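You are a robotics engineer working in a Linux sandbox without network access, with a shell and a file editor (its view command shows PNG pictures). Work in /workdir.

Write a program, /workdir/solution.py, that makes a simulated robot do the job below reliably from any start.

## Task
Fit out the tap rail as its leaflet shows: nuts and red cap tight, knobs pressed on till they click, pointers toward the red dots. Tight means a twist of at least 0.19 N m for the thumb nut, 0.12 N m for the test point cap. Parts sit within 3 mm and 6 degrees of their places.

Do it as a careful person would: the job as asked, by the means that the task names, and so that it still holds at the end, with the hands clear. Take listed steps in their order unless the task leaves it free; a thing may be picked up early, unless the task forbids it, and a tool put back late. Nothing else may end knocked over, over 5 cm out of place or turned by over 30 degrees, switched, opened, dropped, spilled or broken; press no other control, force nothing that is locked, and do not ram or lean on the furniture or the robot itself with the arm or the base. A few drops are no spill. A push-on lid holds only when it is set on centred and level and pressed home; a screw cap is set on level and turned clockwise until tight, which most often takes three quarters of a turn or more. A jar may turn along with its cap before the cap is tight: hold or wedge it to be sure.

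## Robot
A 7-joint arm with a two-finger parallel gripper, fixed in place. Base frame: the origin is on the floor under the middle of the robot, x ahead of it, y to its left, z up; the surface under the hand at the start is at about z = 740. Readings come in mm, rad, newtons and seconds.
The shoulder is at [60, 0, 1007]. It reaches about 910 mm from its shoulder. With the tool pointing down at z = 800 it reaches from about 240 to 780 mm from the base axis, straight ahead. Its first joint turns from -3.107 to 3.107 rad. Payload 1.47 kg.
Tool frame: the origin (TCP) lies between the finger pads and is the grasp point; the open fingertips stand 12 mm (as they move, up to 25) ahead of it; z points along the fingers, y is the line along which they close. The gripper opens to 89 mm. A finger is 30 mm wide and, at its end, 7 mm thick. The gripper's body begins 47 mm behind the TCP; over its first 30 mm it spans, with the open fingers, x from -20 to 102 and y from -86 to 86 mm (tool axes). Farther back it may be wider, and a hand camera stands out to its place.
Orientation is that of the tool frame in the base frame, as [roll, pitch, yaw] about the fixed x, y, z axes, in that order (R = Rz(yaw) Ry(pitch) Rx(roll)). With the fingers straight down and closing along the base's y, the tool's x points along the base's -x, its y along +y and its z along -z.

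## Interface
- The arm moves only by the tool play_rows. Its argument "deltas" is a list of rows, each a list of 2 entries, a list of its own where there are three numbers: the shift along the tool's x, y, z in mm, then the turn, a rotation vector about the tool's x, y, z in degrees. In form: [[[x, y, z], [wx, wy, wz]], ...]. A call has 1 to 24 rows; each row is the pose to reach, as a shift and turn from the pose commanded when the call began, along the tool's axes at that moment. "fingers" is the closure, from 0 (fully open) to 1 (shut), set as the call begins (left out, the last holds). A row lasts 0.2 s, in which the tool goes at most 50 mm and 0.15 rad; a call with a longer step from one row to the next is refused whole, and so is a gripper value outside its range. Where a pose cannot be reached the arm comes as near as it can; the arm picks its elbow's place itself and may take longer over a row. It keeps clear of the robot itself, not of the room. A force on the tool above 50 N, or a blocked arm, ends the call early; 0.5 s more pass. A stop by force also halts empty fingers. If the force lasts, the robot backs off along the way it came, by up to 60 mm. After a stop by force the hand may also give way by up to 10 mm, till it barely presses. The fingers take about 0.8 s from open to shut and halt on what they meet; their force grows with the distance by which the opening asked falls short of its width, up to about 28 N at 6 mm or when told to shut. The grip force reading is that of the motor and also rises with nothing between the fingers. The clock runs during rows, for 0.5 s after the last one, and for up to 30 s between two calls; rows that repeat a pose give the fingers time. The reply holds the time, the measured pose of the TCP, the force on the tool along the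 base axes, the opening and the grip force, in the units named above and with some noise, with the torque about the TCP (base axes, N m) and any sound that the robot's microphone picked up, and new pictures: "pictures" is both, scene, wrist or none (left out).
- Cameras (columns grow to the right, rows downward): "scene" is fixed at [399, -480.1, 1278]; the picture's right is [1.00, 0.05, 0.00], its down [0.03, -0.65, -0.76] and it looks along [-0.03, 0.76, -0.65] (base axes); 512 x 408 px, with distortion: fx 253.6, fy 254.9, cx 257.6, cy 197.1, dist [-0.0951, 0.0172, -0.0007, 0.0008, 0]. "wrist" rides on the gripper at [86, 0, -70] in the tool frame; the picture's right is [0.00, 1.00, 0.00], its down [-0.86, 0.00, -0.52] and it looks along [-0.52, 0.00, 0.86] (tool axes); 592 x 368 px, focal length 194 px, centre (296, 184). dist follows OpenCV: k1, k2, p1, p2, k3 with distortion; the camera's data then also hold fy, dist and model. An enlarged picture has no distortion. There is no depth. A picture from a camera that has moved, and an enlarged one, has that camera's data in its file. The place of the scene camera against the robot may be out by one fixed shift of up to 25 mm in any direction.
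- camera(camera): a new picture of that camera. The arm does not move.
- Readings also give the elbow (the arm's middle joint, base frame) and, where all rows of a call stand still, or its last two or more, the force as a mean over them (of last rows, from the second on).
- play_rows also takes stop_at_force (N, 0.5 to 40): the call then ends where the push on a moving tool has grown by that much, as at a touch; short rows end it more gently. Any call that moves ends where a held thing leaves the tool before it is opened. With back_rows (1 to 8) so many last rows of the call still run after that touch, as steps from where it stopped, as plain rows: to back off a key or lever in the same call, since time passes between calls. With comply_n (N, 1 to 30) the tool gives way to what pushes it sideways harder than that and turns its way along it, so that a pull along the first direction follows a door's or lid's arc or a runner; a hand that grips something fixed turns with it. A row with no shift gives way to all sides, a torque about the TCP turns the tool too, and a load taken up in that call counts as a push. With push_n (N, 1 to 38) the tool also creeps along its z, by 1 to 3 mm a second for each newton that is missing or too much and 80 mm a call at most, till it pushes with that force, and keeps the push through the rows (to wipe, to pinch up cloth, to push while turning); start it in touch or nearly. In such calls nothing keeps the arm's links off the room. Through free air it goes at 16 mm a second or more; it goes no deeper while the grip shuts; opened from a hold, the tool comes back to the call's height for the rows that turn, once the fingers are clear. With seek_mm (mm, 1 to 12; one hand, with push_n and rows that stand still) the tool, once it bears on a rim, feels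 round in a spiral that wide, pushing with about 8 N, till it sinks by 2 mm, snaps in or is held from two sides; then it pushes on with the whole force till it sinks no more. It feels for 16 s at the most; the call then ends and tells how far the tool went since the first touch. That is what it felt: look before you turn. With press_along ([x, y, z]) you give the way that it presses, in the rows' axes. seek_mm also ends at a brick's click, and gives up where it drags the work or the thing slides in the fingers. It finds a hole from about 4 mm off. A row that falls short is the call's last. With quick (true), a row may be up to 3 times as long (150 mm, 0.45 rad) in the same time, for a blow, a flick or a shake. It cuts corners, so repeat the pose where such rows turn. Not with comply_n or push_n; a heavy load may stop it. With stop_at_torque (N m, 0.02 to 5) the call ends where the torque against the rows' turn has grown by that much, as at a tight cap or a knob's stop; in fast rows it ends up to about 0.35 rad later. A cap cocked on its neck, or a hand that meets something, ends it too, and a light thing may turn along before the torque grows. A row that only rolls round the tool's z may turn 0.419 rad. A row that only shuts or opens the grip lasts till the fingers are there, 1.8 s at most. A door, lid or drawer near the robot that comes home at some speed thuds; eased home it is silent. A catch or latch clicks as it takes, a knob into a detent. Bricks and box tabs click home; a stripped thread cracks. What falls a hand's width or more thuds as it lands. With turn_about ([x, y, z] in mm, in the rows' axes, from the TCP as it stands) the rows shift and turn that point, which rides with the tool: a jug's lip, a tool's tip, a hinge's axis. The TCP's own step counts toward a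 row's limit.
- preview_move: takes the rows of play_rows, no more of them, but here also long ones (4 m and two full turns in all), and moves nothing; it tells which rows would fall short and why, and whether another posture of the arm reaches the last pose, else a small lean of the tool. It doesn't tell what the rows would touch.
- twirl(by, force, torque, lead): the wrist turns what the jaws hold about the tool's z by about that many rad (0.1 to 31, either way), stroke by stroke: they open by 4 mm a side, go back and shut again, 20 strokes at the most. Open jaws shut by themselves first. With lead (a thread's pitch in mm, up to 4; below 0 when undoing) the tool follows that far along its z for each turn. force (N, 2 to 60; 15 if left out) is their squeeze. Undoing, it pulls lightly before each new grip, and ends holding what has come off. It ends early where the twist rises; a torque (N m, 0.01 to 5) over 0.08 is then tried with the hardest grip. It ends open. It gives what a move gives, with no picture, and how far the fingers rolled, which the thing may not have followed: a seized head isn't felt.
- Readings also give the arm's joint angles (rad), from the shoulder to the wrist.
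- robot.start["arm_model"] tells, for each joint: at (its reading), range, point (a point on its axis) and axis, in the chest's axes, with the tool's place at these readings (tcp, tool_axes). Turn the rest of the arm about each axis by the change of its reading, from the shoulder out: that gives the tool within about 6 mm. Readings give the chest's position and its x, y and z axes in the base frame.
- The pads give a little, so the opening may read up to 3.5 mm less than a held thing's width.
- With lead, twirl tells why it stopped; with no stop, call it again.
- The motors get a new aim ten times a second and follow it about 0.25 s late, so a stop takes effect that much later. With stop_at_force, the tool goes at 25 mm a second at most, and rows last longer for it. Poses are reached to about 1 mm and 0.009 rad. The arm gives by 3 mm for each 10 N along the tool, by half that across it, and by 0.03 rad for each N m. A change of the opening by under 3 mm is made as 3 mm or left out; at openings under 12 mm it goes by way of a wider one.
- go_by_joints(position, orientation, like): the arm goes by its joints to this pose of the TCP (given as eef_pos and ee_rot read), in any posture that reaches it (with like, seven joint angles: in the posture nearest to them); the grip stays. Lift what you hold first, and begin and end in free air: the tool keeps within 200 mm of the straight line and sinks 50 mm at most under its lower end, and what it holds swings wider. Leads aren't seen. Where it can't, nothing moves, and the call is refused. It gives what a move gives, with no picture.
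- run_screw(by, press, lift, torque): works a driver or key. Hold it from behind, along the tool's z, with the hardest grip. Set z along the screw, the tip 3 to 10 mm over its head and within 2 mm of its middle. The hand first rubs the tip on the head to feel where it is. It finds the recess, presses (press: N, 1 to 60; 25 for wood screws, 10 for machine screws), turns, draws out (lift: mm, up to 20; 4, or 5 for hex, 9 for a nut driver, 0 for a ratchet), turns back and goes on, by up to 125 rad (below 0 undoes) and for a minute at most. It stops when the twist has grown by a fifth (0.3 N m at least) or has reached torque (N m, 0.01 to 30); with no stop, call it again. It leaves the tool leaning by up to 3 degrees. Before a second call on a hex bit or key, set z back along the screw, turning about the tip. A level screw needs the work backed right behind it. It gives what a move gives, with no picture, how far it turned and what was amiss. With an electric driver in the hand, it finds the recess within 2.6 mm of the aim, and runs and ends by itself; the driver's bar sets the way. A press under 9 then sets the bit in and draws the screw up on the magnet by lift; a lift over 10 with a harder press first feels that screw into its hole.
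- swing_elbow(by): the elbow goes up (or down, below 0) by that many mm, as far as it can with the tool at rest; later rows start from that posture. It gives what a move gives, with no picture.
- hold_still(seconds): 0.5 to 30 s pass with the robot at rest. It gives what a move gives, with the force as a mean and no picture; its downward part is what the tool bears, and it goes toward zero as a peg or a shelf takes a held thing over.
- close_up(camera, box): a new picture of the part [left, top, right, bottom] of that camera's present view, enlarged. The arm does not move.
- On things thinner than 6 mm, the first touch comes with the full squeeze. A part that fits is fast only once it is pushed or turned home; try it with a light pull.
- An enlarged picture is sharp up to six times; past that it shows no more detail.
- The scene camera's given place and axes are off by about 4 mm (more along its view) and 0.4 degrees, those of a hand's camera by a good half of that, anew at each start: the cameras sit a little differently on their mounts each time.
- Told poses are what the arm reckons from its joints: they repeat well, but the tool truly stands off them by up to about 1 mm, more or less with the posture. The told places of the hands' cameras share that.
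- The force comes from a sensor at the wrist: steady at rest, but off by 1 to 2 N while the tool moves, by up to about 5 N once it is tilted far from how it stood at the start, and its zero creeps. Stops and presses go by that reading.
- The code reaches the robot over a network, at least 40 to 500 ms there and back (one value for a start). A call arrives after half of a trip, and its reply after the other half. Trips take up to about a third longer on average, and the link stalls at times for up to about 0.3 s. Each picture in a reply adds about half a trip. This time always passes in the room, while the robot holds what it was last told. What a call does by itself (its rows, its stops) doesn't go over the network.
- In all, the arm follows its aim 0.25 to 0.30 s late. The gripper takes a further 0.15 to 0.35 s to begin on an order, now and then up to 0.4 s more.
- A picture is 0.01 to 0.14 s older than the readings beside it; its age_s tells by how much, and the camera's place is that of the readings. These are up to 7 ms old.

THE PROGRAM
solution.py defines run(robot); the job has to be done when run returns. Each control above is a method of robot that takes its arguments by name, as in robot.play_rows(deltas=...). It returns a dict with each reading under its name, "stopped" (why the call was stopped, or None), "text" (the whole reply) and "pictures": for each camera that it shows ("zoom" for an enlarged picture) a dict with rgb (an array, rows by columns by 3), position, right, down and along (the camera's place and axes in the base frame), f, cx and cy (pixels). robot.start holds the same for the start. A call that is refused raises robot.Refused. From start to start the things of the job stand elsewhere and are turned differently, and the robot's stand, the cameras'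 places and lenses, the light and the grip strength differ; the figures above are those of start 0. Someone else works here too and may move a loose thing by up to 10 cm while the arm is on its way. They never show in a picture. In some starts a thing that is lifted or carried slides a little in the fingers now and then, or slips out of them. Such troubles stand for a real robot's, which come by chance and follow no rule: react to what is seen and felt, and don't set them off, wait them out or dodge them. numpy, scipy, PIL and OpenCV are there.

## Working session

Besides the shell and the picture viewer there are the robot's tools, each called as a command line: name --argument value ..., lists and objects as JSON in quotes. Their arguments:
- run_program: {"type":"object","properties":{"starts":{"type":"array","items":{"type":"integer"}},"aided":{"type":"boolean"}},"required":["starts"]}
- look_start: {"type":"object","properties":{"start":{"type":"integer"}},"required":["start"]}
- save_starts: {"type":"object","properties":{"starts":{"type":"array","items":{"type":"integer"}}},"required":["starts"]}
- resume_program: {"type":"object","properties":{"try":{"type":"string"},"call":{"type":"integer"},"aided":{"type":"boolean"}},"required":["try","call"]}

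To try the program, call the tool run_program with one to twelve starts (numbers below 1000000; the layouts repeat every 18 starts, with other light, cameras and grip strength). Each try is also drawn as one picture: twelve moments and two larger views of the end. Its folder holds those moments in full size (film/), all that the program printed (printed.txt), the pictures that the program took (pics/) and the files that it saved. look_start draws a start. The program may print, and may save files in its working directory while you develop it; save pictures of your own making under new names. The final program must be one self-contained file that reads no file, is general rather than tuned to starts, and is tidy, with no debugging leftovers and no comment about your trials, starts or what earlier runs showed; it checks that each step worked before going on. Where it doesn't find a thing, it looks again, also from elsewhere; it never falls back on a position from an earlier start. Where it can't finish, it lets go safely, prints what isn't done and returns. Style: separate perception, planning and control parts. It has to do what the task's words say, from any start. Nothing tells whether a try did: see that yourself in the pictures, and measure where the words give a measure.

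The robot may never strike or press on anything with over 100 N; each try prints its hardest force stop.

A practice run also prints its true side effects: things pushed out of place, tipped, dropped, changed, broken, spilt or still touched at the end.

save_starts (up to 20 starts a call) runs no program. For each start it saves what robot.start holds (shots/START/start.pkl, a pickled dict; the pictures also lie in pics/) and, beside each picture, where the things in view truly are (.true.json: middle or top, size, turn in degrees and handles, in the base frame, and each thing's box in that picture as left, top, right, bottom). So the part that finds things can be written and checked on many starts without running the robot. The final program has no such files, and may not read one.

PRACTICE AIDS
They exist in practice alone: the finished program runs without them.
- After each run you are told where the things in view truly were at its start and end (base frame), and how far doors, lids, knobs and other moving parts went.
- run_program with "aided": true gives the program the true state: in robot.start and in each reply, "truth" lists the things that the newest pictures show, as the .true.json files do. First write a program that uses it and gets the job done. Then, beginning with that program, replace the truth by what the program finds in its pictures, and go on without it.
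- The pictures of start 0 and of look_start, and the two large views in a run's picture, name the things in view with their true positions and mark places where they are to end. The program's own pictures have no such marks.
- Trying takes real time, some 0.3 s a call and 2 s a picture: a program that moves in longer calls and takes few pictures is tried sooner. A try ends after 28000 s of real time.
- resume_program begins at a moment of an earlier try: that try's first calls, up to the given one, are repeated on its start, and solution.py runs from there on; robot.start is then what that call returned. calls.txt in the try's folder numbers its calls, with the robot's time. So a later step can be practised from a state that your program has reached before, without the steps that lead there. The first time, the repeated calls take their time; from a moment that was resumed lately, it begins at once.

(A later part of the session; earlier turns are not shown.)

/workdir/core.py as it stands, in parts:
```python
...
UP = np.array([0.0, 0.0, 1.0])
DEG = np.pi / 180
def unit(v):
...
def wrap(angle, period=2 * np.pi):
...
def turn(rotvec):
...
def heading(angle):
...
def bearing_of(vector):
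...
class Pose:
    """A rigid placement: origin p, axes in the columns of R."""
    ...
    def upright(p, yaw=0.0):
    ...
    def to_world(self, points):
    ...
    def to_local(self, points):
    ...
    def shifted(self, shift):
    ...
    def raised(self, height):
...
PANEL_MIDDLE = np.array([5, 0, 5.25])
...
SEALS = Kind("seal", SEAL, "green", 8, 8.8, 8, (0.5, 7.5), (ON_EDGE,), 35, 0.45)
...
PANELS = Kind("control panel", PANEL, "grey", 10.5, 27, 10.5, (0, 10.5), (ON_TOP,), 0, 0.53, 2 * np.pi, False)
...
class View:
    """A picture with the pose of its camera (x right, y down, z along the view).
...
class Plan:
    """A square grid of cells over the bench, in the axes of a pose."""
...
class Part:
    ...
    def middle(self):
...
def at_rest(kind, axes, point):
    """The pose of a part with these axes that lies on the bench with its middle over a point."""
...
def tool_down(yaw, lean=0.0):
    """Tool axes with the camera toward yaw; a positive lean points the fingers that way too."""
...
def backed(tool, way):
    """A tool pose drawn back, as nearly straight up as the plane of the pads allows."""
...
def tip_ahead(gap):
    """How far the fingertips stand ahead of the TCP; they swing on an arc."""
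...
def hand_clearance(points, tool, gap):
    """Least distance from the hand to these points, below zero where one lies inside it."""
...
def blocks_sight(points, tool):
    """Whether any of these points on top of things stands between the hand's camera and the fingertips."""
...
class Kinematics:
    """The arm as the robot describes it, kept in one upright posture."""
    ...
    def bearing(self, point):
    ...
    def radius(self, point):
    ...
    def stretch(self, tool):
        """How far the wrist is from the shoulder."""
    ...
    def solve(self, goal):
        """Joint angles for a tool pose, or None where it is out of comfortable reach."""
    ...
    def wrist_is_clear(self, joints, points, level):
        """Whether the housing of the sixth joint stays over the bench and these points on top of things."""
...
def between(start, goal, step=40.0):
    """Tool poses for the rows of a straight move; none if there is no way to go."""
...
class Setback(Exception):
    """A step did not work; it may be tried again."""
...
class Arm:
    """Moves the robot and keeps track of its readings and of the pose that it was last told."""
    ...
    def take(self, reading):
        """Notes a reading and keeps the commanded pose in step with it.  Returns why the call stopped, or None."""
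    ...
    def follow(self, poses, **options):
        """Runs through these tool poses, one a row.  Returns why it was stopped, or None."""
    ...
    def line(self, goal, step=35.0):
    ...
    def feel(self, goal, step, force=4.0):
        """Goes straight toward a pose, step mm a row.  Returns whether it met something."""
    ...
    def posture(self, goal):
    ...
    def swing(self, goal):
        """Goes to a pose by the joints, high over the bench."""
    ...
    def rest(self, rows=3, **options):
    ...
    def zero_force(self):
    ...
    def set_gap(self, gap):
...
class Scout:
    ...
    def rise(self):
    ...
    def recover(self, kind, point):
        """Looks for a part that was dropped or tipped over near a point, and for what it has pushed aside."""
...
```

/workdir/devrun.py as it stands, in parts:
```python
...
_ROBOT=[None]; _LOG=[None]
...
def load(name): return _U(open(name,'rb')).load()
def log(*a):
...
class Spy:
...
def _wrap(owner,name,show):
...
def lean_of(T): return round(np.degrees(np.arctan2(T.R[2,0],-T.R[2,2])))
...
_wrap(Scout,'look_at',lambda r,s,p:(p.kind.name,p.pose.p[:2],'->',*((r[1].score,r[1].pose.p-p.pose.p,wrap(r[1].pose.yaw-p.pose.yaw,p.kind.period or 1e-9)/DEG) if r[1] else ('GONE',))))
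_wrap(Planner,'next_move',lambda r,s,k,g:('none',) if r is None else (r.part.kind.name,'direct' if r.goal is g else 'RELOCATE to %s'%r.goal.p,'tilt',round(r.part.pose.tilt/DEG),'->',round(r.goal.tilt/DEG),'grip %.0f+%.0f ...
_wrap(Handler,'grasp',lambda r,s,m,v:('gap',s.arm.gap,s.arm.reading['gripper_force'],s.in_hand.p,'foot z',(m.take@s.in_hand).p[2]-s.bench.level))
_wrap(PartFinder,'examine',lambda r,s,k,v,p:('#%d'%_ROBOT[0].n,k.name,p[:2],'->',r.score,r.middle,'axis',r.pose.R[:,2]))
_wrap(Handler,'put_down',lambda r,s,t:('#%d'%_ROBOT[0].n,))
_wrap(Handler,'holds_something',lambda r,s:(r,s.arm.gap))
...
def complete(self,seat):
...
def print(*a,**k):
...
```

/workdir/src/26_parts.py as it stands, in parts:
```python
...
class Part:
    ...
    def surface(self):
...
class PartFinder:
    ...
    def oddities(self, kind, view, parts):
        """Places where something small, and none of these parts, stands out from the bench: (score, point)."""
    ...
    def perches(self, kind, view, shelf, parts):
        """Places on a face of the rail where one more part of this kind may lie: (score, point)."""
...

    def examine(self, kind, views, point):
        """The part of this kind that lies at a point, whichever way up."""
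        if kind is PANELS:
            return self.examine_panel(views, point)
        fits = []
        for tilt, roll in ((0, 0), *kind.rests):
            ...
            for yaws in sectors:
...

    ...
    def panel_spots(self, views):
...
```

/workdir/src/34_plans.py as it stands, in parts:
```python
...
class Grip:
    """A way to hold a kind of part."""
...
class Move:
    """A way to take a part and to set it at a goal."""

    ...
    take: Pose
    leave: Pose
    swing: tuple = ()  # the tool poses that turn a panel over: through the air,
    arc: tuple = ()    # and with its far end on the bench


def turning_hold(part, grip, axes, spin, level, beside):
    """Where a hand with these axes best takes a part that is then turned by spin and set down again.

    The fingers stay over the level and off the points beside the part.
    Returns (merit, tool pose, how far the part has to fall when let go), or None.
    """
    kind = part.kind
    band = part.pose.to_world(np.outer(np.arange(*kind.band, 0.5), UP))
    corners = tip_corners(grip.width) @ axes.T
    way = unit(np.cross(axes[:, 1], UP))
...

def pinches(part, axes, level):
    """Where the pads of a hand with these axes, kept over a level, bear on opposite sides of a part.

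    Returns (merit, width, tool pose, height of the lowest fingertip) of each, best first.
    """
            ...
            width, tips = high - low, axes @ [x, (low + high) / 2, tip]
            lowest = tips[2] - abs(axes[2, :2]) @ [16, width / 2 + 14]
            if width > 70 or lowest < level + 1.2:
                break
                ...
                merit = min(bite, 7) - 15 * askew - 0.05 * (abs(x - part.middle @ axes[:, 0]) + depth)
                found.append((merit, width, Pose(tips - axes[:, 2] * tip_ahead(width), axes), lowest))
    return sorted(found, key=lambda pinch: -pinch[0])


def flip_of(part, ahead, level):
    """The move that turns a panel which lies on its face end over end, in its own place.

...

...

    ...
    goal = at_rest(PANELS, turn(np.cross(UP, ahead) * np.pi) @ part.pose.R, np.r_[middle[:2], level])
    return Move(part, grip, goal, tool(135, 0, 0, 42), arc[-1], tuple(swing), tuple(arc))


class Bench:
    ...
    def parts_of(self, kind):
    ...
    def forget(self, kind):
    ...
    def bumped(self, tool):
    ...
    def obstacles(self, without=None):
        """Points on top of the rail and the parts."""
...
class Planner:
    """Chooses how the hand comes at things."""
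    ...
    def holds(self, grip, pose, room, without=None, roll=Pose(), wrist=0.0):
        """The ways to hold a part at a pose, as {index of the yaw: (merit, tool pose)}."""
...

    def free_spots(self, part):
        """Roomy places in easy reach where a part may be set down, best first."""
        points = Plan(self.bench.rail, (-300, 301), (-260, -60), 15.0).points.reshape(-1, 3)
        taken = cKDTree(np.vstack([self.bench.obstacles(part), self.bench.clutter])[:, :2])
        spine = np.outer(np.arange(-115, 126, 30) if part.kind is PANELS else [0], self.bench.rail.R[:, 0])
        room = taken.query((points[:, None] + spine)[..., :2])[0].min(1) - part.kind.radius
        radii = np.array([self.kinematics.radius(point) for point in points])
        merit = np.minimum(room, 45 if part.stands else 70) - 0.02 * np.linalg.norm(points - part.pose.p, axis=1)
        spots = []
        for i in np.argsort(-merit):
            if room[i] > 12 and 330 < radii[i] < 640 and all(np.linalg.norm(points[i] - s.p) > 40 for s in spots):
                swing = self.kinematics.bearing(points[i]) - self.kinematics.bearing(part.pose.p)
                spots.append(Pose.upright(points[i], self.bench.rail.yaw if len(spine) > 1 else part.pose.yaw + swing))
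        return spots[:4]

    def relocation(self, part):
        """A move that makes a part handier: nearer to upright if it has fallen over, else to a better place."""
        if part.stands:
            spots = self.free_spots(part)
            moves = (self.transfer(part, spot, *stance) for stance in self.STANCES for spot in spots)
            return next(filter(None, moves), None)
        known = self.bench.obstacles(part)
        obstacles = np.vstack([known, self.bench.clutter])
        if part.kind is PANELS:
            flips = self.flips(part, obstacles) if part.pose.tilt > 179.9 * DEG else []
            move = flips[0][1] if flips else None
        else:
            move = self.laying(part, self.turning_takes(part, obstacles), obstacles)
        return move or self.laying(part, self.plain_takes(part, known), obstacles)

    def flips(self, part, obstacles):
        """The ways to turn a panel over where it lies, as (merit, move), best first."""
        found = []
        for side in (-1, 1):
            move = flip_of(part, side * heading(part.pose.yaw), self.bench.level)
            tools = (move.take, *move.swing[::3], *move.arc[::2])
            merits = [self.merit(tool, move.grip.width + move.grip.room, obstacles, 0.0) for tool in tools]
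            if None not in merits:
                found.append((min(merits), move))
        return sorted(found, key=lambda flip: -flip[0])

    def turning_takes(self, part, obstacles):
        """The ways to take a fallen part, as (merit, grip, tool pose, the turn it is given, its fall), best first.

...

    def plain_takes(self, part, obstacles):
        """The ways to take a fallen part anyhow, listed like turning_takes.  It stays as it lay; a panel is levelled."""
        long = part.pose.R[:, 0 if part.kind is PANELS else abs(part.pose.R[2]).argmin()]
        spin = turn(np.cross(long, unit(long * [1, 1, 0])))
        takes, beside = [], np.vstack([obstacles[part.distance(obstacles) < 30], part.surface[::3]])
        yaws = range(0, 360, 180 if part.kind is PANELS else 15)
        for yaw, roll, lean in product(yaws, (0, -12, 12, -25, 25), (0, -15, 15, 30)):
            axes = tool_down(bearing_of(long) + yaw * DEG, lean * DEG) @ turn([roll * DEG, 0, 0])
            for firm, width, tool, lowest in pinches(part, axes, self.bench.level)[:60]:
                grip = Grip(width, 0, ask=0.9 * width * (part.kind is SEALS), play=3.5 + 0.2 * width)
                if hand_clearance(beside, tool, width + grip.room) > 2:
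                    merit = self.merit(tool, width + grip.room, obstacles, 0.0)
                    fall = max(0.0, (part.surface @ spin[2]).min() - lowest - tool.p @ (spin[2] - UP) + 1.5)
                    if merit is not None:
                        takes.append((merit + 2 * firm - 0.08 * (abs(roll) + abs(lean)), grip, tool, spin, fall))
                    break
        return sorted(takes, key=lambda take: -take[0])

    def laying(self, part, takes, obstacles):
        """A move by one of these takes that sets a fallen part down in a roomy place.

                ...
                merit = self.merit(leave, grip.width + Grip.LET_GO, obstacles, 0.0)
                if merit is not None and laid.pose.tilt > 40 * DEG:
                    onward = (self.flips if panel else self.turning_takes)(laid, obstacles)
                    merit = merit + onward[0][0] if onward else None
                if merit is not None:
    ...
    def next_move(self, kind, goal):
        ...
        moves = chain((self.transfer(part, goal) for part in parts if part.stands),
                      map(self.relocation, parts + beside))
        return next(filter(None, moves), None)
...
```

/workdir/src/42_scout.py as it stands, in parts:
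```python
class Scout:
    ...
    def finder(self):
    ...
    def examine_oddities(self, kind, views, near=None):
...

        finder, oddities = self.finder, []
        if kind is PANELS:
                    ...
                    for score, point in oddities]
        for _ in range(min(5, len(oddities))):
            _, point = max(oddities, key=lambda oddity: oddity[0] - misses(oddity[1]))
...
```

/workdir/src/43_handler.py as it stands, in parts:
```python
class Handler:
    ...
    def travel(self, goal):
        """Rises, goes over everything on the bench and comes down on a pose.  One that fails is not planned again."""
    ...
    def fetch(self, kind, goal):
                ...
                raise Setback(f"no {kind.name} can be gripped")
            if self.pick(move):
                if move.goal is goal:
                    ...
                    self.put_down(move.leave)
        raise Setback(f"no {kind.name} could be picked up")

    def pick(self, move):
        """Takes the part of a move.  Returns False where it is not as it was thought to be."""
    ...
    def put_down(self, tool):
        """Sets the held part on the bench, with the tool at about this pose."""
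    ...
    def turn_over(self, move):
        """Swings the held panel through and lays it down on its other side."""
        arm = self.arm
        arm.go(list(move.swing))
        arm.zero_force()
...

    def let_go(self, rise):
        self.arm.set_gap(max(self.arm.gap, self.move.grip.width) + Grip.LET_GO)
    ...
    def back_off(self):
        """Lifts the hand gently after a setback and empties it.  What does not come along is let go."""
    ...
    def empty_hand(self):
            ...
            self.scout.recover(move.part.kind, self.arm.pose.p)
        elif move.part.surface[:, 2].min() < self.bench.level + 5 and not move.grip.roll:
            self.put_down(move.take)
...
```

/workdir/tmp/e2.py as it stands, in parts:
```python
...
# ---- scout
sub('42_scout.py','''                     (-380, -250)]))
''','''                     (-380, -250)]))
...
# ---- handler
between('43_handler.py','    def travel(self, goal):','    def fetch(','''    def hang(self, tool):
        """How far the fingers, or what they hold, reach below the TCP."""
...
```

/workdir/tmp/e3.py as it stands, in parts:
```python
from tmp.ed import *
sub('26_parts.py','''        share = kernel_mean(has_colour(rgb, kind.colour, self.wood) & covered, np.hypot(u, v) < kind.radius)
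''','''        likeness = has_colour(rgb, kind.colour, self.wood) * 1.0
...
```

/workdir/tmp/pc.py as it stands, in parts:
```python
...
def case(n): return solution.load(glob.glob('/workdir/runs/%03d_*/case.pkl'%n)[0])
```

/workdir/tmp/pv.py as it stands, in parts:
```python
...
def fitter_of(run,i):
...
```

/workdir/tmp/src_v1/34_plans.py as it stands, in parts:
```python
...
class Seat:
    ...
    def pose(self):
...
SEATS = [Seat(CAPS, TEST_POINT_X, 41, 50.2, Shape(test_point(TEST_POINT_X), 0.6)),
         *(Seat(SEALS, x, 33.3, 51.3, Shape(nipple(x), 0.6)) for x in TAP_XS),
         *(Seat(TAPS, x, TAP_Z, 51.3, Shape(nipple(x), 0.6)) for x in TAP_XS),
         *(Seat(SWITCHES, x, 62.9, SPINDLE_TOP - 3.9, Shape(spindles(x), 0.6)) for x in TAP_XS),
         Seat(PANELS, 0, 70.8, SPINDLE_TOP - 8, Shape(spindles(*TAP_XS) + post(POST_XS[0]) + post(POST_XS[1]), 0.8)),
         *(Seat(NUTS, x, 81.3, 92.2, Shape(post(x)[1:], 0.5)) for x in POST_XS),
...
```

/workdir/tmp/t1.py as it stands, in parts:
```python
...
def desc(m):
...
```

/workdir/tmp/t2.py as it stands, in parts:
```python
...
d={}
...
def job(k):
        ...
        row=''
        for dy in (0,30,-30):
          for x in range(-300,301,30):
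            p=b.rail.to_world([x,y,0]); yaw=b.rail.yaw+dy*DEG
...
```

```bash
cd /workdir; cat > tmp/e.py <<'E'
from tmp.ed import *
between('34_plans.py','''    def merit(self, tool''','''    def holds(self, grip''','''    def posture(self, tool, obstacles):
        """The joint angles at a tool pose; None where it is out of reach or the wrist would hit something."""
        joints = self.kinematics.solve(tool)
        clear = joints is not None and self.kinematics.wrist_is_clear(joints, obstacles, self.bench.level)
        return joints if clear else None

    def merit(self, tool, gap, obstacles, wrist):
        """How well a tool pose suits; None where it would hit something known or is out of reach."""
        over = backed(tool, self.APPROACH)
        if self.kinematics.stretch(over) > Kinematics.REACH or self.bench.bumped(tool):
            return None
        clear = hand_clearance(obstacles, tool, gap)
        joints = self.posture(tool, obstacles) if clear > 1.5 else None
        if joints is None or self.kinematics.solve(over) is None:
            return None
        return (min(clear, 10) + 0.4 * min(hand_clearance(self.bench.clutter, tool, gap), 8)
                - 1.2 * abs(joints[6] - wrist) - 7 * blocks_sight(obstacles, tool))

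''')
between('34_plans.py','''            tools = (move.take, *move.swing''','''        return sorted(found, key=lambda flip''','''            gap = move.grip.width + move.grip.room
            merit = self.merit(move.take, gap, obstacles, 0.0)
            if merit is not None and all(self.posture(tool, obstacles) is not None
                                         and hand_clearance(obstacles, tool, gap) > 3
                                         for tool in move.arc[::2] + move.swing[::2]):
                found.append((merit, move))
''')
E
./py tmp/e.py; ./mkexp; sed -i 's/for dy in (0,30,-30)/for dy in (0,25)/; s/range(-300,301,30)/range(-300,181,30)/' tmp/t2.py
cat >> tmp/t2.py <<'E'
E
cat > tmp/t3.py <<'E'
from tmp.t2 import *
import collections
def job2(k):
    f=fitter_of(d[k],10); b=f.bench; P=f.planner; K=P.kinematics; b.bumps=[]
    b.forget(PANELS); obs=np.vstack([b.obstacles(),b.clutter]); tree=cKDTree(obs[:,:2])
    C=collections.Counter(); E=K.EASY.copy()
    for y in range(-80,-261,-30):
        for x in range(-300,181,30):
            p=b.rail.to_world([x,y,0]); yaw=b.rail.yaw
            room=tree.query((p+np.outer(np.arange(-115,126,30),heading(yaw)))[:,:2])[0].min()-27
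            if room<10: continue
            laid=Part(PANELS,at_rest(PANELS,turn(UP*yaw)@turn([np.pi,0,0]),p))
            K.EASY=E
            C['all']+=1
            if P.flips(laid,obs): C['ok']+=1; continue
            K.EASY=E.copy(); K.EASY[1,0]=-0.85
            if P.flips(laid,obs): C['j2']+=1; continue
            K.EASY[3,1]=3.1; K.EASY[5,0]=-1.4
            if P.flips(laid,obs): C['j46']+=1; continue
            K.EASY[6]=(-3.05,3.05)
            if P.flips(laid,obs): C['j7']+=1; continue
            K.EASY=E*0+[-9,9]
            if P.flips(laid,obs): C['any']+=1; continue
    return k,dict(C)
if __name__=='__main__':
    for r in Pool(3).map(job2,sorted(d)): print(r)
E
time ./py tmp/t3.py
```

```text
(0, {'all': 43, 'ok': 13, 'j2': 9})
(1, {'all': 40, 'ok': 22})
(2, {'all': 39, 'ok': 9, 'j2': 9})
(3, {'all': 17, 'any': 1, 'ok': 4, 'j2': 2})
(4, {'all': 23, 'any': 1, 'ok': 1})
(5, {'all': 30, 'ok': 9, 'j2': 6})
(6, {'all': 12, 'ok': 6})
(7, {'all': 40, 'ok': 4, 'j2': 15})
(8, {'all': 69, 'ok': 26, 'j2': 14})
(9, {'all': 37, 'ok': 13})
(10, {'all': 55, 'ok': 14, 'any': 1, 'j2': 11})
(11, {'all': 69, 'ok': 18, 'j2': 8})
(12, {'all': 17, 'ok': 10, 'j2': 5})
(13, {'all': 22, 'ok': 1, 'j2': 2})
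(14, {'all': 44, 'ok': 28})
(15, {'all': 48, 'any': 1, 'ok': 7, 'j2': 8})
(16, {'all': 28, 'ok': 9, 'j2': 4})
(17, {'all': 68, 'ok': 31, 'any': 1})
real	0m51.550s
user	1m32.378s
sys	0m4.886s
```

```bash
cd /workdir; cat > tmp/e.py <<'E'
from tmp.ed import *
between('34_plans.py','''    def free_spots(self, part):''','''    def relocation(self''','''    def free_spots(self, part):
        """Roomy places in easy reach where a part may be set down, and a panel turned over if need be; best first."""
        points = Plan(self.bench.rail, (-300, 301), (-260, -60), 15.0).points.reshape(-1, 3)
        bearings = np.array([self.kinematics.bearing(point) for point in points])
        yaws, spine = part.pose.yaw + bearings - self.kinematics.bearing(part.pose.p), np.zeros(1)
        if part.kind is PANELS:
            points, spine = np.vstack([points, points]), np.arange(-120, 121, 30)
            yaws = np.r_[np.full(len(bearings), self.bench.rail.yaw), bearings + np.pi / 2]
        obstacles = np.vstack([self.bench.obstacles(part), self.bench.clutter])
        along = points[:, None, :2] + spine[:, None] * np.c_[np.cos(yaws), np.sin(yaws)][:, None]
        room = cKDTree(obstacles[:, :2]).query(along)[0].min(1) - part.kind.radius
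        merit = np.minimum(room, 45 if part.stands else 70) - 0.02 * np.linalg.norm(points - part.pose.p, axis=1)
        spots, flips = [], part.kind is PANELS and part.pose.tilt > 90 * DEG
        for i in np.argsort(-merit):
            spot = Pose.upright(points[i], yaws[i])
            if (len(spots) < 4 and room[i] > 12 and 330 < self.kinematics.radius(spot.p) < 640
                    and all(np.linalg.norm(spot.p - other.p) > 40 for other in spots)
                    and (not flips or self.flip(Part(PANELS, spot), obstacles))):
                spots.append(spot)
        return spots

''')
between('34_plans.py','''        if part.kind is PANELS:
            flips = self.flips''','''    def turning_takes(''','''        if part.kind is PANELS:
            move = part.pose.tilt > 179.9 * DEG and self.flip(part, obstacles)
        else:
            move = self.laying(part, self.turning_takes(part, obstacles), obstacles)
        return move or self.laying(part, self.plain_takes(part, known), obstacles)

    def flip(self, part, obstacles):
        """The better of the two moves that turn a panel over where it lies; None if neither can be made."""
        found = []
        for side in (-1, 1):
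            move = flip_of(part, side * heading(part.pose.yaw), self.bench.level)
            gap = move.grip.width + move.grip.room
            merit = self.merit(move.take, gap, obstacles, 0.0)
            if merit is not None and all(self.posture(tool, obstacles) is not None
                                         and hand_clearance(obstacles, tool, gap) > 3
                                         for tool in move.arc[::2] + move.swing[::2]):
                found.append((merit, move))
        return max(found, key=lambda flip: flip[0])[1] if found else None

''')
sub('34_plans.py','''                if merit is not None and laid.pose.tilt > 40 * DEG:
                    onward = (self.flips if panel else self.turning_takes)(laid, obstacles)
''','''                if merit is not None and laid.pose.tilt > 40 * DEG and not panel:
                    onward = self.turning_takes(laid, obstacles)
''')
sub('26_parts.py','''    def examine(self, kind, views, point):''','''    def suspects(self, kind, view, shelves, parts):
        """Places where a dropped part of this kind may have come to lie: (score, point)."""
        if kind is PANELS:
            return [(1.0, spot.p) for spot in self.panel_spots([view])] + [(0.3, self.rail.p)]
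        return sum((self.perches(kind, view, shelf, parts) for shelf in shelves), self.oddities(kind, view, parts))

    def examine(self, kind, views, point):''')
between('42_scout.py','''        finder, oddities = self.finder, []''','''        for _ in range(min(5''','''        oddities = [(score - (0 if near is None else np.hypot(*(point - near)[:2]) / 400), point) for view in views
                    for score, point in self.finder.suspects(kind, view, self.bench.shelves, self.bench.parts)]
''')
sub('43_handler.py','''        elif move.part.surface[:, 2].min() < self.bench.level + 5 and not move.grip.roll:''','''        elif not move.part.stands or move.part.pose.p[2] < self.bench.level + 5 and not move.grip.roll:''')
E
./py tmp/e.py; ./mkexp
cat > tmp/t4.py <<'E'
from tmp.t1 import *
for n in (56,58,60,63,65,67,69,70):
    f,p,views=solution.load('tmp/pcase%d.pkl'%n); b=f.bench; part=b.parts_of(PANELS)[0]; t=time.time()
    m=f.planner.relocation(part)
    print(n,desc(m),'%.1fs'%(time.time()-t), m and b.rail.to_local(m.goal.p), m and round(wrap(m.goal.yaw-b.rail.yaw)/DEG))
E
./py tmp/t4.py
```

```text
56 move w 54.0 take [-0.  0.  7.] lean 0 roll 0 leave [332.54 354.71 766.96] goal tilt 180 2.2s [-240.  -260.    10.5] 0
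58 move w 54.0 take [0. 0. 7.] lean 0 roll 0 leave [332.54 354.71 766.96] goal tilt 180 1.9s [-240.  -260.    10.5] 0
60 NONE 2.0s None None
63 move w 54.0 take [ 0. -0.  7.] lean 0 roll 0 leave [ 389.97 -283.03  766.85] goal tilt 179 2.7s [-225.  -260.    10.5] 0
65 move w 54.7 take [ 0.33 -0.44 10.02] lean 0 roll 0 leave [ 390.35 -283.03  766.14] goal tilt 174 3.7s [-225.   -259.51   12.95] 0
67 move w 54.6 take [0.26 0.28 9.11] lean 0 roll 0 leave [ 420.34 -283.03  766.55] goal tilt 175 2.8s [-255.   -260.38   12.43] 0
69 move w 54.9 take [10.52 -0.9  11.5 ] lean 0 roll 0 leave [ 410.36 -283.03  765.91] goal tilt 171 3.1s [-255.   -259.25   14.26] 0
70 move w 54.5 take [10.04  0.18  5.86] lean 0 roll -12 leave [ 395.02 -287.39  772.85] goal tilt 173 3.1s [-240.   -259.41   13.48] 0
```

```bash
cd /workdir; cat > tmp/e.py <<'E'
from tmp.ed import *
between('34_plans.py','''    def plain_takes(self''','''    def laying(self''','''    def plain_takes(self, part, obstacles):
        """The ways to take a fallen part at all, listed like turning_takes.  Only its length is levelled."""
        long = part.pose.R[:, 0 if part.kind is PANELS else abs(part.pose.R[2]).argmin()]
        spin, surface, takes = turn(np.cross(long, unit(long * [1, 1, 0]))), part.surface, []
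        yaws = range(0, 360, 180 if part.kind is PANELS else 15)
        for yaw, roll, lean in product(yaws, (0, -12, 12, -25, 25), (0, -15, 15, 30)):
            axes = tool_down(bearing_of(long) + yaw * DEG, lean * DEG) @ turn([roll * DEG, 0, 0])
            for firm, width, tool in pinches(part, axes, self.bench.level):
                grip = Grip(width, 0, ask=0.9 * width * (part.kind is SEALS), play=3.5 + 0.2 * width)
                merit = self.merit(tool, width + grip.room, obstacles, 0.0)
                if merit is not None and hand_clearance(surface[::3], tool, width + grip.room) > 2:
                    tips = spin[2] @ tool.to_world(tip_ahead(width) * UP) - tips_spread(spin @ axes, width)
                    fall = max(0.0, (surface @ spin[2]).min() - tips + 1)
                    takes.append((merit + 2 * firm - 0.08 * (abs(roll) + abs(lean)), grip, tool, spin, fall))
                    break
        return sorted(takes, key=lambda take: -take[0])

''')
sub('34_plans.py','''def pinches(part, axes, level):''','''def tips_spread(axes, width):
    """How far the lowest corner of the fingertips, opened round this width, lies under their middle."""
    return abs(axes[2, :2]) @ [16, width / 2 + 14]


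def pinches(part, axes, level):''')
sub('34_plans.py','''    Returns (merit, width, tool pose, height of the lowest fingertip) of each, best first.''','''    Returns (merit, width, tool pose) of each, best first.''')
sub('34_plans.py','''            lowest = tips[2] - abs(axes[2, :2]) @ [16, width / 2 + 14]
            if width > 70 or lowest < level + 1.2:''','''            if width > 70 or tips[2] - tips_spread(axes, width) < level + 1.2:''')
sub('34_plans.py''','''axes), lowest))''','''axes)))''')
E
sed -i "s/'34_plans.py''','''axes), lowest/'34_plans.py','''axes), lowest/" tmp/e.py
./py tmp/e.py; ./mkexp; ./py tmp/t4.py
```

```text
56 move w 54.0 take [-0.  0.  7.] lean 0 roll 0 leave [332.54 354.71 766.96] goal tilt 180 3.1s [-240.  -260.    10.5] 0
58 move w 54.0 take [0. 0. 7.] lean 0 roll 0 leave [332.54 354.71 766.96] goal tilt 180 2.2s [-240.  -260.    10.5] 0
60 NONE 6.2s None None
63 move w 54.0 take [ 0. -0.  7.] lean 0 roll 0 leave [ 389.97 -283.03  766.85] goal tilt 179 2.1s [-225.  -260.    10.5] 0
65 move w 54.7 take [ 0.33 -0.44 10.02] lean 0 roll 0 leave [ 390.35 -283.03  766.14] goal tilt 174 5.8s [-225.   -259.51   12.95] 0
67 move w 54.6 take [0.26 0.28 9.11] lean 0 roll 0 leave [ 420.34 -283.03  766.55] goal tilt 175 3.2s [-255.   -260.38   12.43] 0
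69 move w 54.9 take [10.52 -0.9  11.5 ] lean 0 roll 0 leave [ 410.36 -283.03  765.91] goal tilt 171 8.6s [-255.   -259.25   14.26] 0
70 move w 54.6 take [10.04 -0.33  6.9 ] lean 0 roll 0 leave [ 395.02 -283.18  769.84] goal tilt 173 6.2s [-240.   -259.41   13.48] 0
```

```bash
cd /workdir; cat > tmp/t5.py <<'E'
from tmp.t1 import *
f,p,views=solution.load('tmp/pcase60.pkl'); b=f.bench; part=b.parts_of(PANELS)[0]; P=f.planner
print(b.rail.to_local(part.middle),wrap(part.pose.yaw-b.rail.yaw)/DEG)
known=b.obstacles(part)
print([(q.kind.name,b.rail.to_local(q.middle)[:2]) for q in b.parts])
print(len(P.plain_takes(part,known)),len(P.free_spots(part)))
for roll in (0,-12,12,25,-25):
  axes=tool_down(part.pose.yaw,0)@turn([roll*DEG,0,0])
  c=pinches(part,axes,b.level)
  print(roll,len(c),[round(hand_clearance(known,t,w+14),1) for _,w,t in c[::12]])
E
./py tmp/t5.py
```

```text
[-27.42 -70.68   4.85] 1.5566552022813283
[('knob', array([ 263.03, -112.25])), ('bezel', array([ -36.49, -146.34])), ('bezel', array([173.25, -95.71])), ('thumb nut', array([268.35, -55.5 ])), ('thumb nut', array([-208.21, -173.9 ])), ('knob', array([292.19, 154.79])), ('knob', array([284.88,  79.96])), ('bezel', array([  11.75, -207.55])), ('control panel', array([-27.42, -70.68]))]
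0 3
0 216 [np.float64(-2.1), np.float64(-7.7), np.float64(-7.2), np.float64(-7.8), np.float64(-7.2), np.float64(-3.2), np.float64(-4.4), np.float64(-3.5), np.float64(-7.9), np.float64(-7.2), np.float64(-7.2), np.float64(-7.9), np.float64(-0.8), np.float64(-2.8), np.float64(-0.8), np.float64(-2.4), np.float64(-2.8), np.float64(-2.3)]
-12 0 []
12 0 []
25 0 []
-25 0 []
```

```bash
cd /workdir; cat > tmp/e.py <<'E'
from tmp.ed import *
sub('34_plans.py','''    leave: Pose
    swing: tuple = ()  # the tool poses that turn a panel over: through the air,
    arc: tuple = ()    # and with its far end on the bench
''','''    leave: Pose


@dataclass(eq=False)
class Flip(Move):
    """A way to turn a panel over."""

    swing: list  # tool poses through the air
    arc: list    # tool poses with the panel's far end on the bench


class Drag(Move):
    """A way to draw a panel along the bench under the fingertips."""
''')
sub('34_plans.py','''    return Move(part, grip, goal, tool(135, 0, 0, 42), arc[-1], tuple(swing), tuple(arc))''','''    return Flip(part, grip, goal, tool(135, 0, 0, 42), arc[-1], swing, arc)''')
sub('34_plans.py','''    def turning_takes(self''','''    def drag(self, part):
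        """A move that draws a panel away from the rail if it lies close by, else None."""
        aside = self.bench.rail.to_local(part.middle)[1]
        away, grip = np.sign(aside) * self.bench.rail.R[:, 1], Grip(30, 0, 0)
        if part.kind is PANELS and 40 < abs(aside) < 115:
            axes = tool_down(part.pose.yaw + np.sign(heading(part.pose.yaw + np.pi / 2) @ away) * np.pi / 2)
            touch = Pose(part.pose.to_world(PANEL_MIDDLE) + tip_ahead(grip.width) * UP, axes)
            if self.merit(touch, grip.width, self.bench.obstacles(part), 0.0) is not None:
                return Drag(part, grip, part.pose.shifted(40 * away), touch, touch.shifted(40 * away))
        return None

    def turning_takes(self''')
sub('34_plans.py','''                      map(self.relocation, parts + beside))''','''                      map(self.relocation, parts), map(self.drag, parts), map(self.relocation, beside))''')
between('43_handler.py','''            if self.pick(move):''','''        raise Setback(f"no {kind.name} could be picked up")''','''            if isinstance(move, Drag):
                self.drag(move)
            elif self.pick(move):
                if move.goal is goal:
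                    return
                if isinstance(move, Flip):
                    self.turn_over(move)
                else:
                    self.put_down(move.leave)
''')
sub('43_handler.py','''arm.go(list(move.swing))''','''arm.go(move.swing)''')
sub('43_handler.py','''    def let_go(self, rise):''','''    def drag(self, move):
        """Sets the fingertips on a panel and draws it along."""
        arm = self.arm
        self.travel(move.take.raised(Planner.APPROACH))
        arm.set_gap(move.grip.width)
        arm.zero_force()
        if not arm.feel(move.take.raised(20), 5, 3) and arm.feel(move.take.raised(-6), 2, 3):
            arm.rest(6, push_n=8)
            arm.follow(between(arm.aim, arm.aim.shifted(move.leave.p - move.take.p), 4), push_n=8)
        arm.line(arm.aim.raised(30), 12)
        self.scout.recover(PANELS, move.goal.p)

    def let_go(self, rise):''')
E
./py tmp/e.py
python3 - <<'E'
s=open('/workdir/devrun.py').read()
s=s.replace("(r.part.kind.name,'direct' if","(type(r).__name__,r.part.kind.name,'direct' if")
s=s.replace("_wrap(Handler,'put_down'","_wrap(Handler,'turn_over',lambda r,s,t:('#%d'%_ROBOT[0].n,))\n_wrap(Handler,'put_down'")
open('/workdir/devrun.py','w').write(s)
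E
cat > exp.py <<'E'
import glob
def run(robot):
    R=_ROBOT[0]=Spy(robot); _LOG[0]=open('log.txt','w'); _T0[0]=_time.time()
    f=min((load(p)[0] for p in glob.glob('/workdir/runs/0[5-7]*/case.pkl')),key=lambda f:np.linalg.norm(f.arm.pose.p-robot.start['eef_pos'])+abs(f.arm.reading['time']-robot.start['time']))
    log('case',f.arm.reading['time'],robot.start['time'])
    f.arm.take(robot.start); f.handler.move=None
    go=f.arm.go; feel=Arm.feel
    def spy_feel(self,goal,step,force=4.0):
        r=feel(self,goal,step,force)
        if force==15:
            log('   arc',lean_of(self.pose),self.pose.p[2]-f.bench.level,self.force,self.gap,self.squeeze)
            robot.close_up(camera='scene',box=BOX)
        return r
    Arm.feel=spy_feel
    zf=Arm.zero_force
    def spy_zero(self):
        if isinstance(f.handler.move,Flip): log('   hanging',self.force,self.reading['ft_torque'],self.joints); robot.close_up(camera='scene',box=BOX)
        zf(self)
    Arm.zero_force=spy_zero
    sc=View(robot.start['pictures']['scene']) if 'scene' in robot.start['pictures'] else None
    globals()['BOX']=[0,0,512,408]
    f.bench.forget(PANELS)
    f.handler.scout.recover(PANELS,f.bench.rail.p)
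    try: f.complete(SEATS[10])
    except Setback as e: print('Stopped',e)
    f.handler.back_off(); f.handler.scout.rise()
E
./mkexp; for n in 056 058 060 065 070; do tail -1 runs/${n}_*/calls.txt; done
```

```text
523 1153.1 s close_up
523 1155.2 s close_up
523 1153.5 s close_up
454 783.5 s close_up
454 784.6 s close_up
```

resume_program --try "058_start93" --call 523

```text
start 93: the program ran to its end; ended at 1511 s after 166 calls; force stops 0; side effects: none; picture: runs/071_start93/film.png
truly, at the start (base frame, mm): tap seal middle [541.0, 147.0, 744.0], turned -170.0 degrees; gas tap middle [308.0, 187.0, 776.0], turned 110.0 degrees; spark switch middle [476.0, 82.0, 746.0], turned -179.0 degrees; bezel middle [386.0, 103.0, 744.0], turned 167.0 degrees; tap seal middle [521.0, 358.0, 744.0], turned 154.0 degrees; gas tap middle [533.0, 237.0, 776.0], turned 110.0 degrees; spark switch middle [614.0, -149.0, 746.0], turned 8.0 degrees; bezel middle [497.0, -58.0, 744.0], turned -111.0 degrees; tap seal middle [370.0, 228.0, 744.0], turned 55.0 degrees; gas tap middle [661.0, 376.0, 776.0], turned 47.0 degrees; spark switch middle [718.0, -61.0, 746.0], turned 58.0 degrees; bezel middle [446.0, 152.0, 744.0], turned 6.0 degrees; control panel middle [705.0, 147.0, 745.0], turned -86.0 degrees; control knob middle [673.0, -170.0, 753.0], turned 178.0 degrees; control knob middle [481.0, -147.0, 753.0], turned -33.0 degrees; control knob middle [748.0, -177.0, 753.0], turned 134.0 degrees
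truly, at the end (base frame, mm): gas tap middle [607.0, 185.0, 818.0], turned -90.0 degrees; bezel middle [386.0, 103.0, 744.0], turned 167.0 degrees; gas tap middle [607.0, 115.0, 818.0], turned -90.0 degrees; spark switch middle [593.0, 114.0, 811.0], turned 90.0 degrees; bezel middle [485.0, -61.0, 744.0], turned -100.0 degrees; gas tap middle [607.0, 45.0, 818.0], turned -90.0 degrees; spark switch middle [592.0, 45.0, 810.0], turned -90.0 degrees; bezel middle [446.0, 152.0, 744.0], turned 6.0 degrees; control panel middle [593.0, 110.0, 816.0], turned -90.0 degrees; control knob middle [673.0, -170.0, 753.0], turned 178.0 degrees; control knob middle [481.0, -147.0, 753.0], turned -33.0 degrees; control knob middle [748.0, -177.0, 753.0], turned 134.0 degrees; thumb nut middle [538.0, -153.0, 747.0], turned -173.0 degrees; thumb nut middle [418.0, 324.0, 747.0], turned 157.0 degrees; test point cap middle [593.0, -63.0, 790.0], turned 165.0 degrees; tap rail leaflet middle [869.0, 210.0, 873.0], turned -88.0 degrees
control panel at x = 0 on the rail: the arm did not arrive: stopped in row 4: the held thing left the tool; the commanded pose is now the measured one
```

```bash
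cd /workdir; cat runs/071_start93/log.txt | cut -c1-230; ls runs/071_start93/pics | tr '\n' ' ' | sed 's/_zoom.json//g; s/[0-9]*_zoom.png//g'
```

```text
case 1154.8 1155.2
   examine #15 control panel [478.39  70.63] -> 0.74 [477.86  75.29 746.08] axis [-0.  0. -1.]
SEAT 10 control panel at x = 0 on the rail call 15 t 1177.9 real 26 j [ 0.45 -0.15  0.09  2.16 -0.3   1.2  -1.27]
   sight_seated 0.25 [-0.1  -0.   -4.12] -0.09
   next_move Move control panel RELOCATE to [332.54 354.71 751.73] tilt 180 -> 180 grip 54+14 lean 0 -> 0 clear 24.45 60.0
   look_at control panel [477.86  75.29] -> 0.84 [-0.1   0.51  0.  ] 0.07
    STOP #31 play_rows stopped in row 4: the held thing left the tool; the commanded pose is now the measured one
PRINT #31 control panel at x = 0 on the rail: the arm did not arrive: stopped in row 4: the held thing left the tool; the commanded pose is now the measured one
   holds_something False 0.0
   examine #50 control panel [478.39  74.63] -> 0.74 [478.02  75.05 746.08] axis [-0.  0. -1.]
   sight_seated 0.26 [-0.09  0.02 -4.07] -0.3
   next_move Move control panel RELOCATE to [332.54 354.71 751.73] tilt 180 -> 180 grip 54+14 lean 0 -> 0 clear 24.14 60.0
   look_at control panel [478.02  75.05] -> 0.85 [ 0.01  0.28 -0.  ] 0.1
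   grasp gap 54.0 27.6 [-0.13  0.   15.71] foot z 9.62
   feel met at [-0.14  0.59  2.84] [0.08 0.45 1.02] [0.11 0.02 0.05]
   examine #89 control panel [330.54 350.71] -> 0.81 [332.67 354.74 746.08] axis [-0. -0. -1.]
   put_down #89
   next_move Flip control panel RELOCATE to [332.67 349.74 741.23] tilt 180 -> 0 grip 54+14 lean 42 -> -10 clear 60.0 29.71
   look_at control panel [332.67 354.74] -> 0.83 [-0.2   0.45  0.  ] 0.01
   grasp gap 54.0 27.7 [73.04  0.   88.9 ] foot z 10.51
   hanging [-0.45 -1.28 -4.79] [0.28, -0.03, -0.11] [ 1.12 -0.51 -0.61  2.73  1.52  0.76  0.86]
   arc -73 227.87 [-0.04 -0.17 -0.25] 54.0 27.9
   arc -66 215.67 [-0.24 -1.17  4.75] 54.0 27.6
   arc -57 195.37 [ 0.46 -0.37  2.05] 54.0 27.7
   arc -49 173.27 [0.36 0.43 1.45] 54.0 27.7
   arc -41 147.37 [0.26 0.23 2.25] 54.0 28.0
   arc -34 119.27 [0.46 0.63 2.05] 54.0 27.6
   arc -26 88.97 [0.46 0.63 3.05] 54.0 28.1
   arc -18 56.77 [0.86 1.53 2.75] 54.0 28.2
   arc -10 23.27 [0.56 1.73 3.35] 54.0 28.1
   examine #130 control panel [334.54 350.71] -> 0.89 [332.34 346.25 746.08] axis [0. 0. 1.]
   turn_over #130
   next_move Move control panel direct tilt 0 -> 0 grip 54+14 lean 0 -> 0 clear 28.85 44.44
   look_at control panel [332.38 346.22] -> 0.93 [-0.17  0.25 -0.03] 0.03
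   grasp gap 54.0 28.4 [-5.55  0.   25.49] foot z -0.86
   sight_held 0.9 [ 0.03 -0.07  0.06] 0.01 | free 0.89 [ 0.04 -0.08  0.08] [ 0.7  -0.04 -0.01]
   feel met at [1.02 0.27 3.7 ] [-0.31 -0.12  1.7 ] [0.09 0.   0.01]
   insert [-0.26  0.99 -0.3 ]
   sight_seated 0.94 [-0.08 -0.2  -0.39] 0.08
573  577  580  583  586  589  593  598  601  613  616  619  622  625  629  635  638  653  656  659  662  665  671  674  680  683  685  687  689  691  693  695  697  699  705  708  711  715  718  723  726  734  742  
```

```bash
cd /workdir; python3 - <<'E'
import cv2,numpy as np
ims=[cv2.imread('runs/071_start93/pics/%d_zoom.png'%n) for n in (680,685,687,691,695,699)]
print(ims[0].shape)
cv2.imwrite('tmp/a.png',np.vstack([np.hstack(ims[:3]),np.hstack(ims[3:])]))
E
```

```text
(410, 512, 3)
```

View /workdir/tmp/a.png

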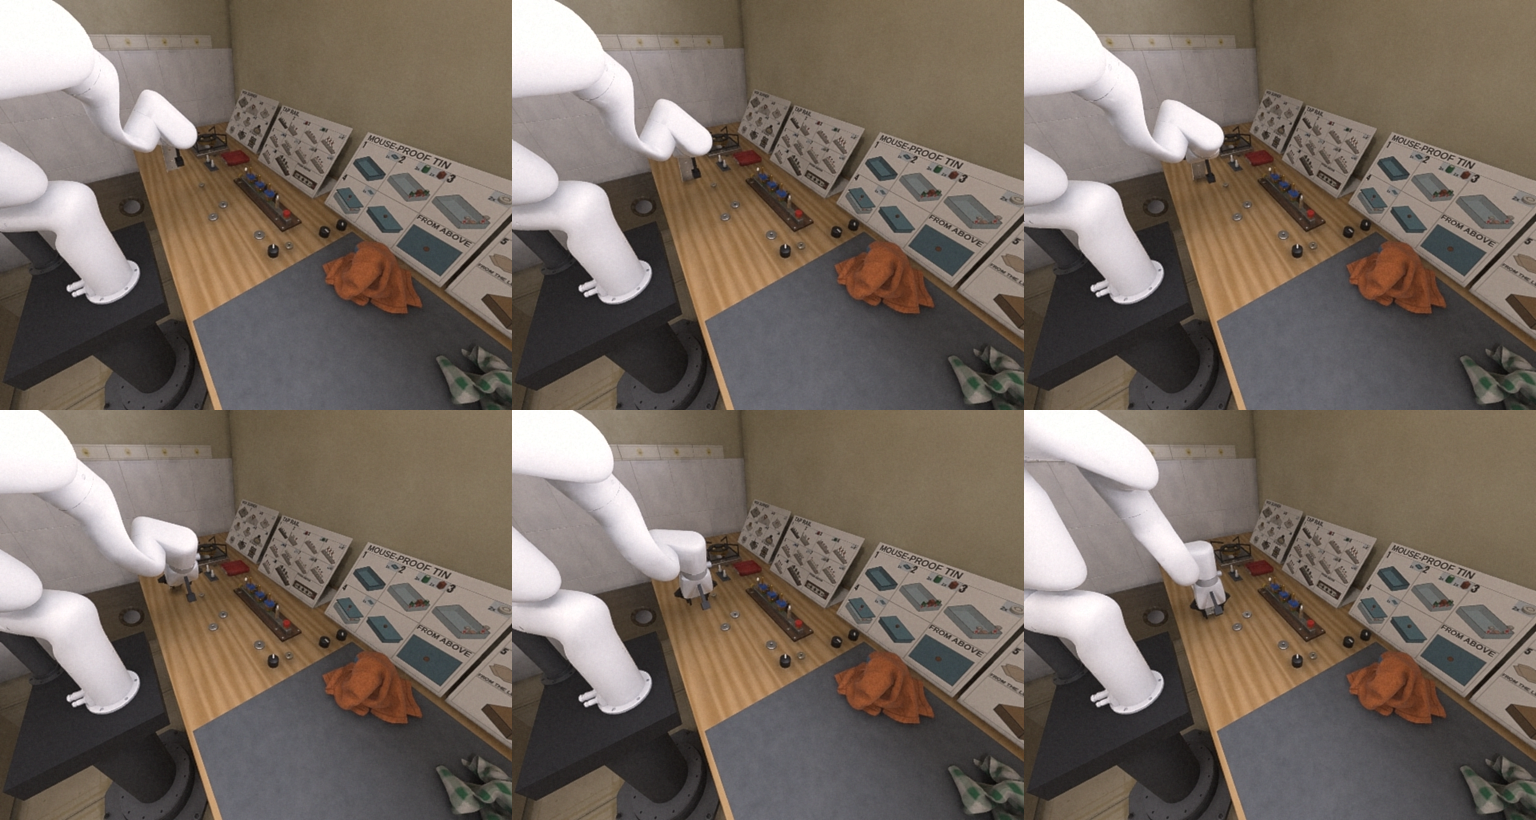

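resume_program --try "060_start93" --call 523

```text
start 93: the program ran to its end; ended at 1423 s after 122 calls; force stops 0; side effects: none; picture: runs/072_start93/film.png
truly, at the start (base frame, mm): tap seal middle [541.0, 147.0, 744.0], turned -170.0 degrees; gas tap middle [308.0, 187.0, 776.0], turned 110.0 degrees; spark switch middle [476.0, 82.0, 746.0], turned -179.0 degrees; bezel middle [386.0, 103.0, 744.0], turned 167.0 degrees; tap seal middle [521.0, 358.0, 744.0], turned 154.0 degrees; gas tap middle [533.0, 237.0, 776.0], turned 110.0 degrees; spark switch middle [614.0, -149.0, 746.0], turned 8.0 degrees; bezel middle [497.0, -58.0, 744.0], turned -111.0 degrees; tap seal middle [370.0, 228.0, 744.0], turned 55.0 degrees; gas tap middle [661.0, 376.0, 776.0], turned 47.0 degrees; spark switch middle [718.0, -61.0, 746.0], turned 58.0 degrees; bezel middle [446.0, 152.0, 744.0], turned 6.0 degrees; control panel middle [705.0, 147.0, 745.0], turned -86.0 degrees; control knob middle [673.0, -170.0, 753.0], turned 178.0 degrees; control knob middle [481.0, -147.0, 753.0], turned -33.0 degrees; control knob middle [748.0, -177.0, 753.0], turned 134.0 degrees
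truly, at the end (base frame, mm): gas tap middle [607.0, 185.0, 818.0], turned -90.0 degrees; spark switch middle [594.0, 185.0, 810.0], turned 91.0 degrees; bezel middle [386.0, 103.0, 744.0], turned 167.0 degrees; gas tap middle [607.0, 115.0, 818.0], turned -89.0 degrees; bezel middle [497.0, -58.0, 744.0], turned -111.0 degrees; gas tap middle [607.0, 45.0, 818.0], turned -90.0 degrees; bezel middle [443.0, 152.0, 744.0], turned 7.0 degrees; control panel middle [593.0, 110.0, 816.0], turned -90.0 degrees; control knob middle [673.0, -170.0, 753.0], turned 178.0 degrees; control knob middle [481.0, -147.0, 753.0], turned -33.0 degrees; control knob middle [748.0, -177.0, 753.0], turned 134.0 degrees; thumb nut middle [538.0, -153.0, 747.0], turned -173.0 degrees; thumb nut middle [418.0, 324.0, 747.0], turned 157.0 degrees; test point cap middle [593.0, -63.0, 790.0], turned 165.0 degrees; tap rail leaflet middle [869.0, 210.0, 873.0], turned -88.0 degrees; scrap tray middle [663.0, 485.0, 752.0], turned -93.0 degrees
```

resume_program --try "065_start92" --call 454

```text
start 92: the program ran to its end; ended at 1010 s after 115 calls; force stops 0; side effects: none; picture: runs/073_start92/film.png
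truly, at the start (base frame, mm): tap seal middle [300.0, -460.0, 744.0], turned 41.0 degrees; gas tap middle [401.0, -563.0, 776.0], turned 103.0 degrees; spark switch middle [172.0, -480.0, 746.0], turned -139.0 degrees; bezel middle [312.0, -398.0, 744.0], turned -104.0 degrees; tap seal middle [384.0, -333.0, 744.0], turned 32.0 degrees; gas tap middle [167.0, -346.0, 776.0], turned -49.0 degrees; spark switch middle [-47.0, -695.0, 746.0], turned 143.0 degrees; bezel middle [60.0, -420.0, 744.0], turned 165.0 degrees; tap seal middle [434.0, -635.0, 744.0], turned 168.0 degrees; gas tap middle [486.0, -396.0, 776.0], turned -40.0 degrees; spark switch middle [-126.0, -684.0, 746.0], turned 168.0 degrees; bezel middle [135.0, -417.0, 744.0], turned 84.0 degrees; control panel middle [202.0, -664.0, 745.0], turned 179.0 degrees; control knob middle [-116.0, -623.0, 753.0], turned -33.0 degrees; control knob middle [-147.0, -516.0, 753.0], turned 45.0 degrees; control knob middle [-35.0, -483.0, 753.0], turned 84.0 degrees
truly, at the end (base frame, mm): gas tap middle [165.0, -557.0, 818.0], turned 180.0 degrees; spark switch middle [95.0, -542.0, 811.0], turned 0.0 degrees; bezel middle [312.0, -398.0, 744.0], turned -104.0 degrees; gas tap middle [95.0, -557.0, 818.0], turned -179.0 degrees; spark switch middle [165.0, -543.0, 811.0], turned 0.0 degrees; bezel middle [62.0, -417.0, 744.0], turned 163.0 degrees; gas tap middle [235.0, -557.0, 818.0], turned -180.0 degrees; bezel middle [135.0, -417.0, 744.0], turned 84.0 degrees; control panel middle [160.0, -543.0, 816.0], turned -180.0 degrees; control knob middle [-116.0, -623.0, 753.0], turned -33.0 degrees; control knob middle [-147.0, -516.0, 753.0], turned 45.0 degrees; control knob middle [-35.0, -483.0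, 753.0], turned 84.0 degrees; thumb nut middle [246.0, -466.0, 747.0], turned -41.0 degrees; thumb nut middle [208.0, -414.0, 747.0], turned -79.0 degrees; test point cap middle [-13.0, -543.0, 790.0], turned 89.0 degrees; tap rail leaflet middle [213.0, -828.0, 873.0], turned -179.0 degrees
control panel at x = 0 on the rail: the arm did not arrive: stopped in row 18: the held thing left the tool; the commanded pose is now the measured one
control panel at x = 0 on the rail: it has slipped out of the fingers
```

resume_program --try "070_start92" --call 454

```text
start 92: the program ran to its end; ended at 1020 s after 131 calls; force stops 0; side effects: none; picture: runs/074_start92/film.png
truly, at the start (base frame, mm): tap seal middle [300.0, -460.0, 744.0], turned 41.0 degrees; gas tap middle [401.0, -563.0, 776.0], turned 103.0 degrees; spark switch middle [172.0, -480.0, 746.0], turned -139.0 degrees; bezel middle [312.0, -398.0, 744.0], turned -104.0 degrees; tap seal middle [384.0, -333.0, 744.0], turned 32.0 degrees; gas tap middle [167.0, -346.0, 776.0], turned -49.0 degrees; spark switch middle [-47.0, -695.0, 746.0], turned 143.0 degrees; bezel middle [60.0, -420.0, 744.0], turned 165.0 degrees; tap seal middle [434.0, -635.0, 744.0], turned 168.0 degrees; gas tap middle [486.0, -396.0, 776.0], turned -40.0 degrees; spark switch middle [-126.0, -684.0, 746.0], turned 168.0 degrees; bezel middle [135.0, -417.0, 744.0], turned 84.0 degrees; control panel middle [202.0, -664.0, 745.0], turned 179.0 degrees; control knob middle [-116.0, -623.0, 753.0], turned -33.0 degrees; control knob middle [-147.0, -516.0, 753.0], turned 45.0 degrees; control knob middle [-35.0, -483.0, 753.0], turned 84.0 degrees
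truly, at the end (base frame, mm): gas tap middle [165.0, -557.0, 818.0], turned 179.0 degrees; spark switch middle [95.0, -542.0, 810.0], turned 0.0 degrees; bezel middle [312.0, -398.0, 744.0], turned -104.0 degrees; gas tap middle [95.0, -557.0, 818.0], turned 180.0 degrees; bezel middle [60.0, -420.0, 744.0], turned 165.0 degrees; gas tap middle [235.0, -557.0, 818.0], turned -180.0 degrees; bezel middle [135.0, -417.0, 744.0], turned 84.0 degrees; control panel middle [160.0, -543.0, 816.0], turned -180.0 degrees; control knob middle [-116.0, -623.0, 753.0], turned -33.0 degrees; control knob middle [-147.0, -516.0, 753.0], turned 45.0 degrees; control knob middle [-35.0, -483.0, 753.0], turned 84.0 degrees; thumb nut middle [246.0, -466.0, 747.0], turned -40.0 degrees; thumb nut middle [208.0, -414.0, 747.0], turned -79.0 degrees; test point cap middle [-13.0, -543.0, 790.0], turned 89.0 degrees; tap rail leaflet middle [213.0, -828.0, 873.0], turned -179.0 degrees; new electrode middle [502.0, -473.0, 770.0], turned 0.0 degrees
```

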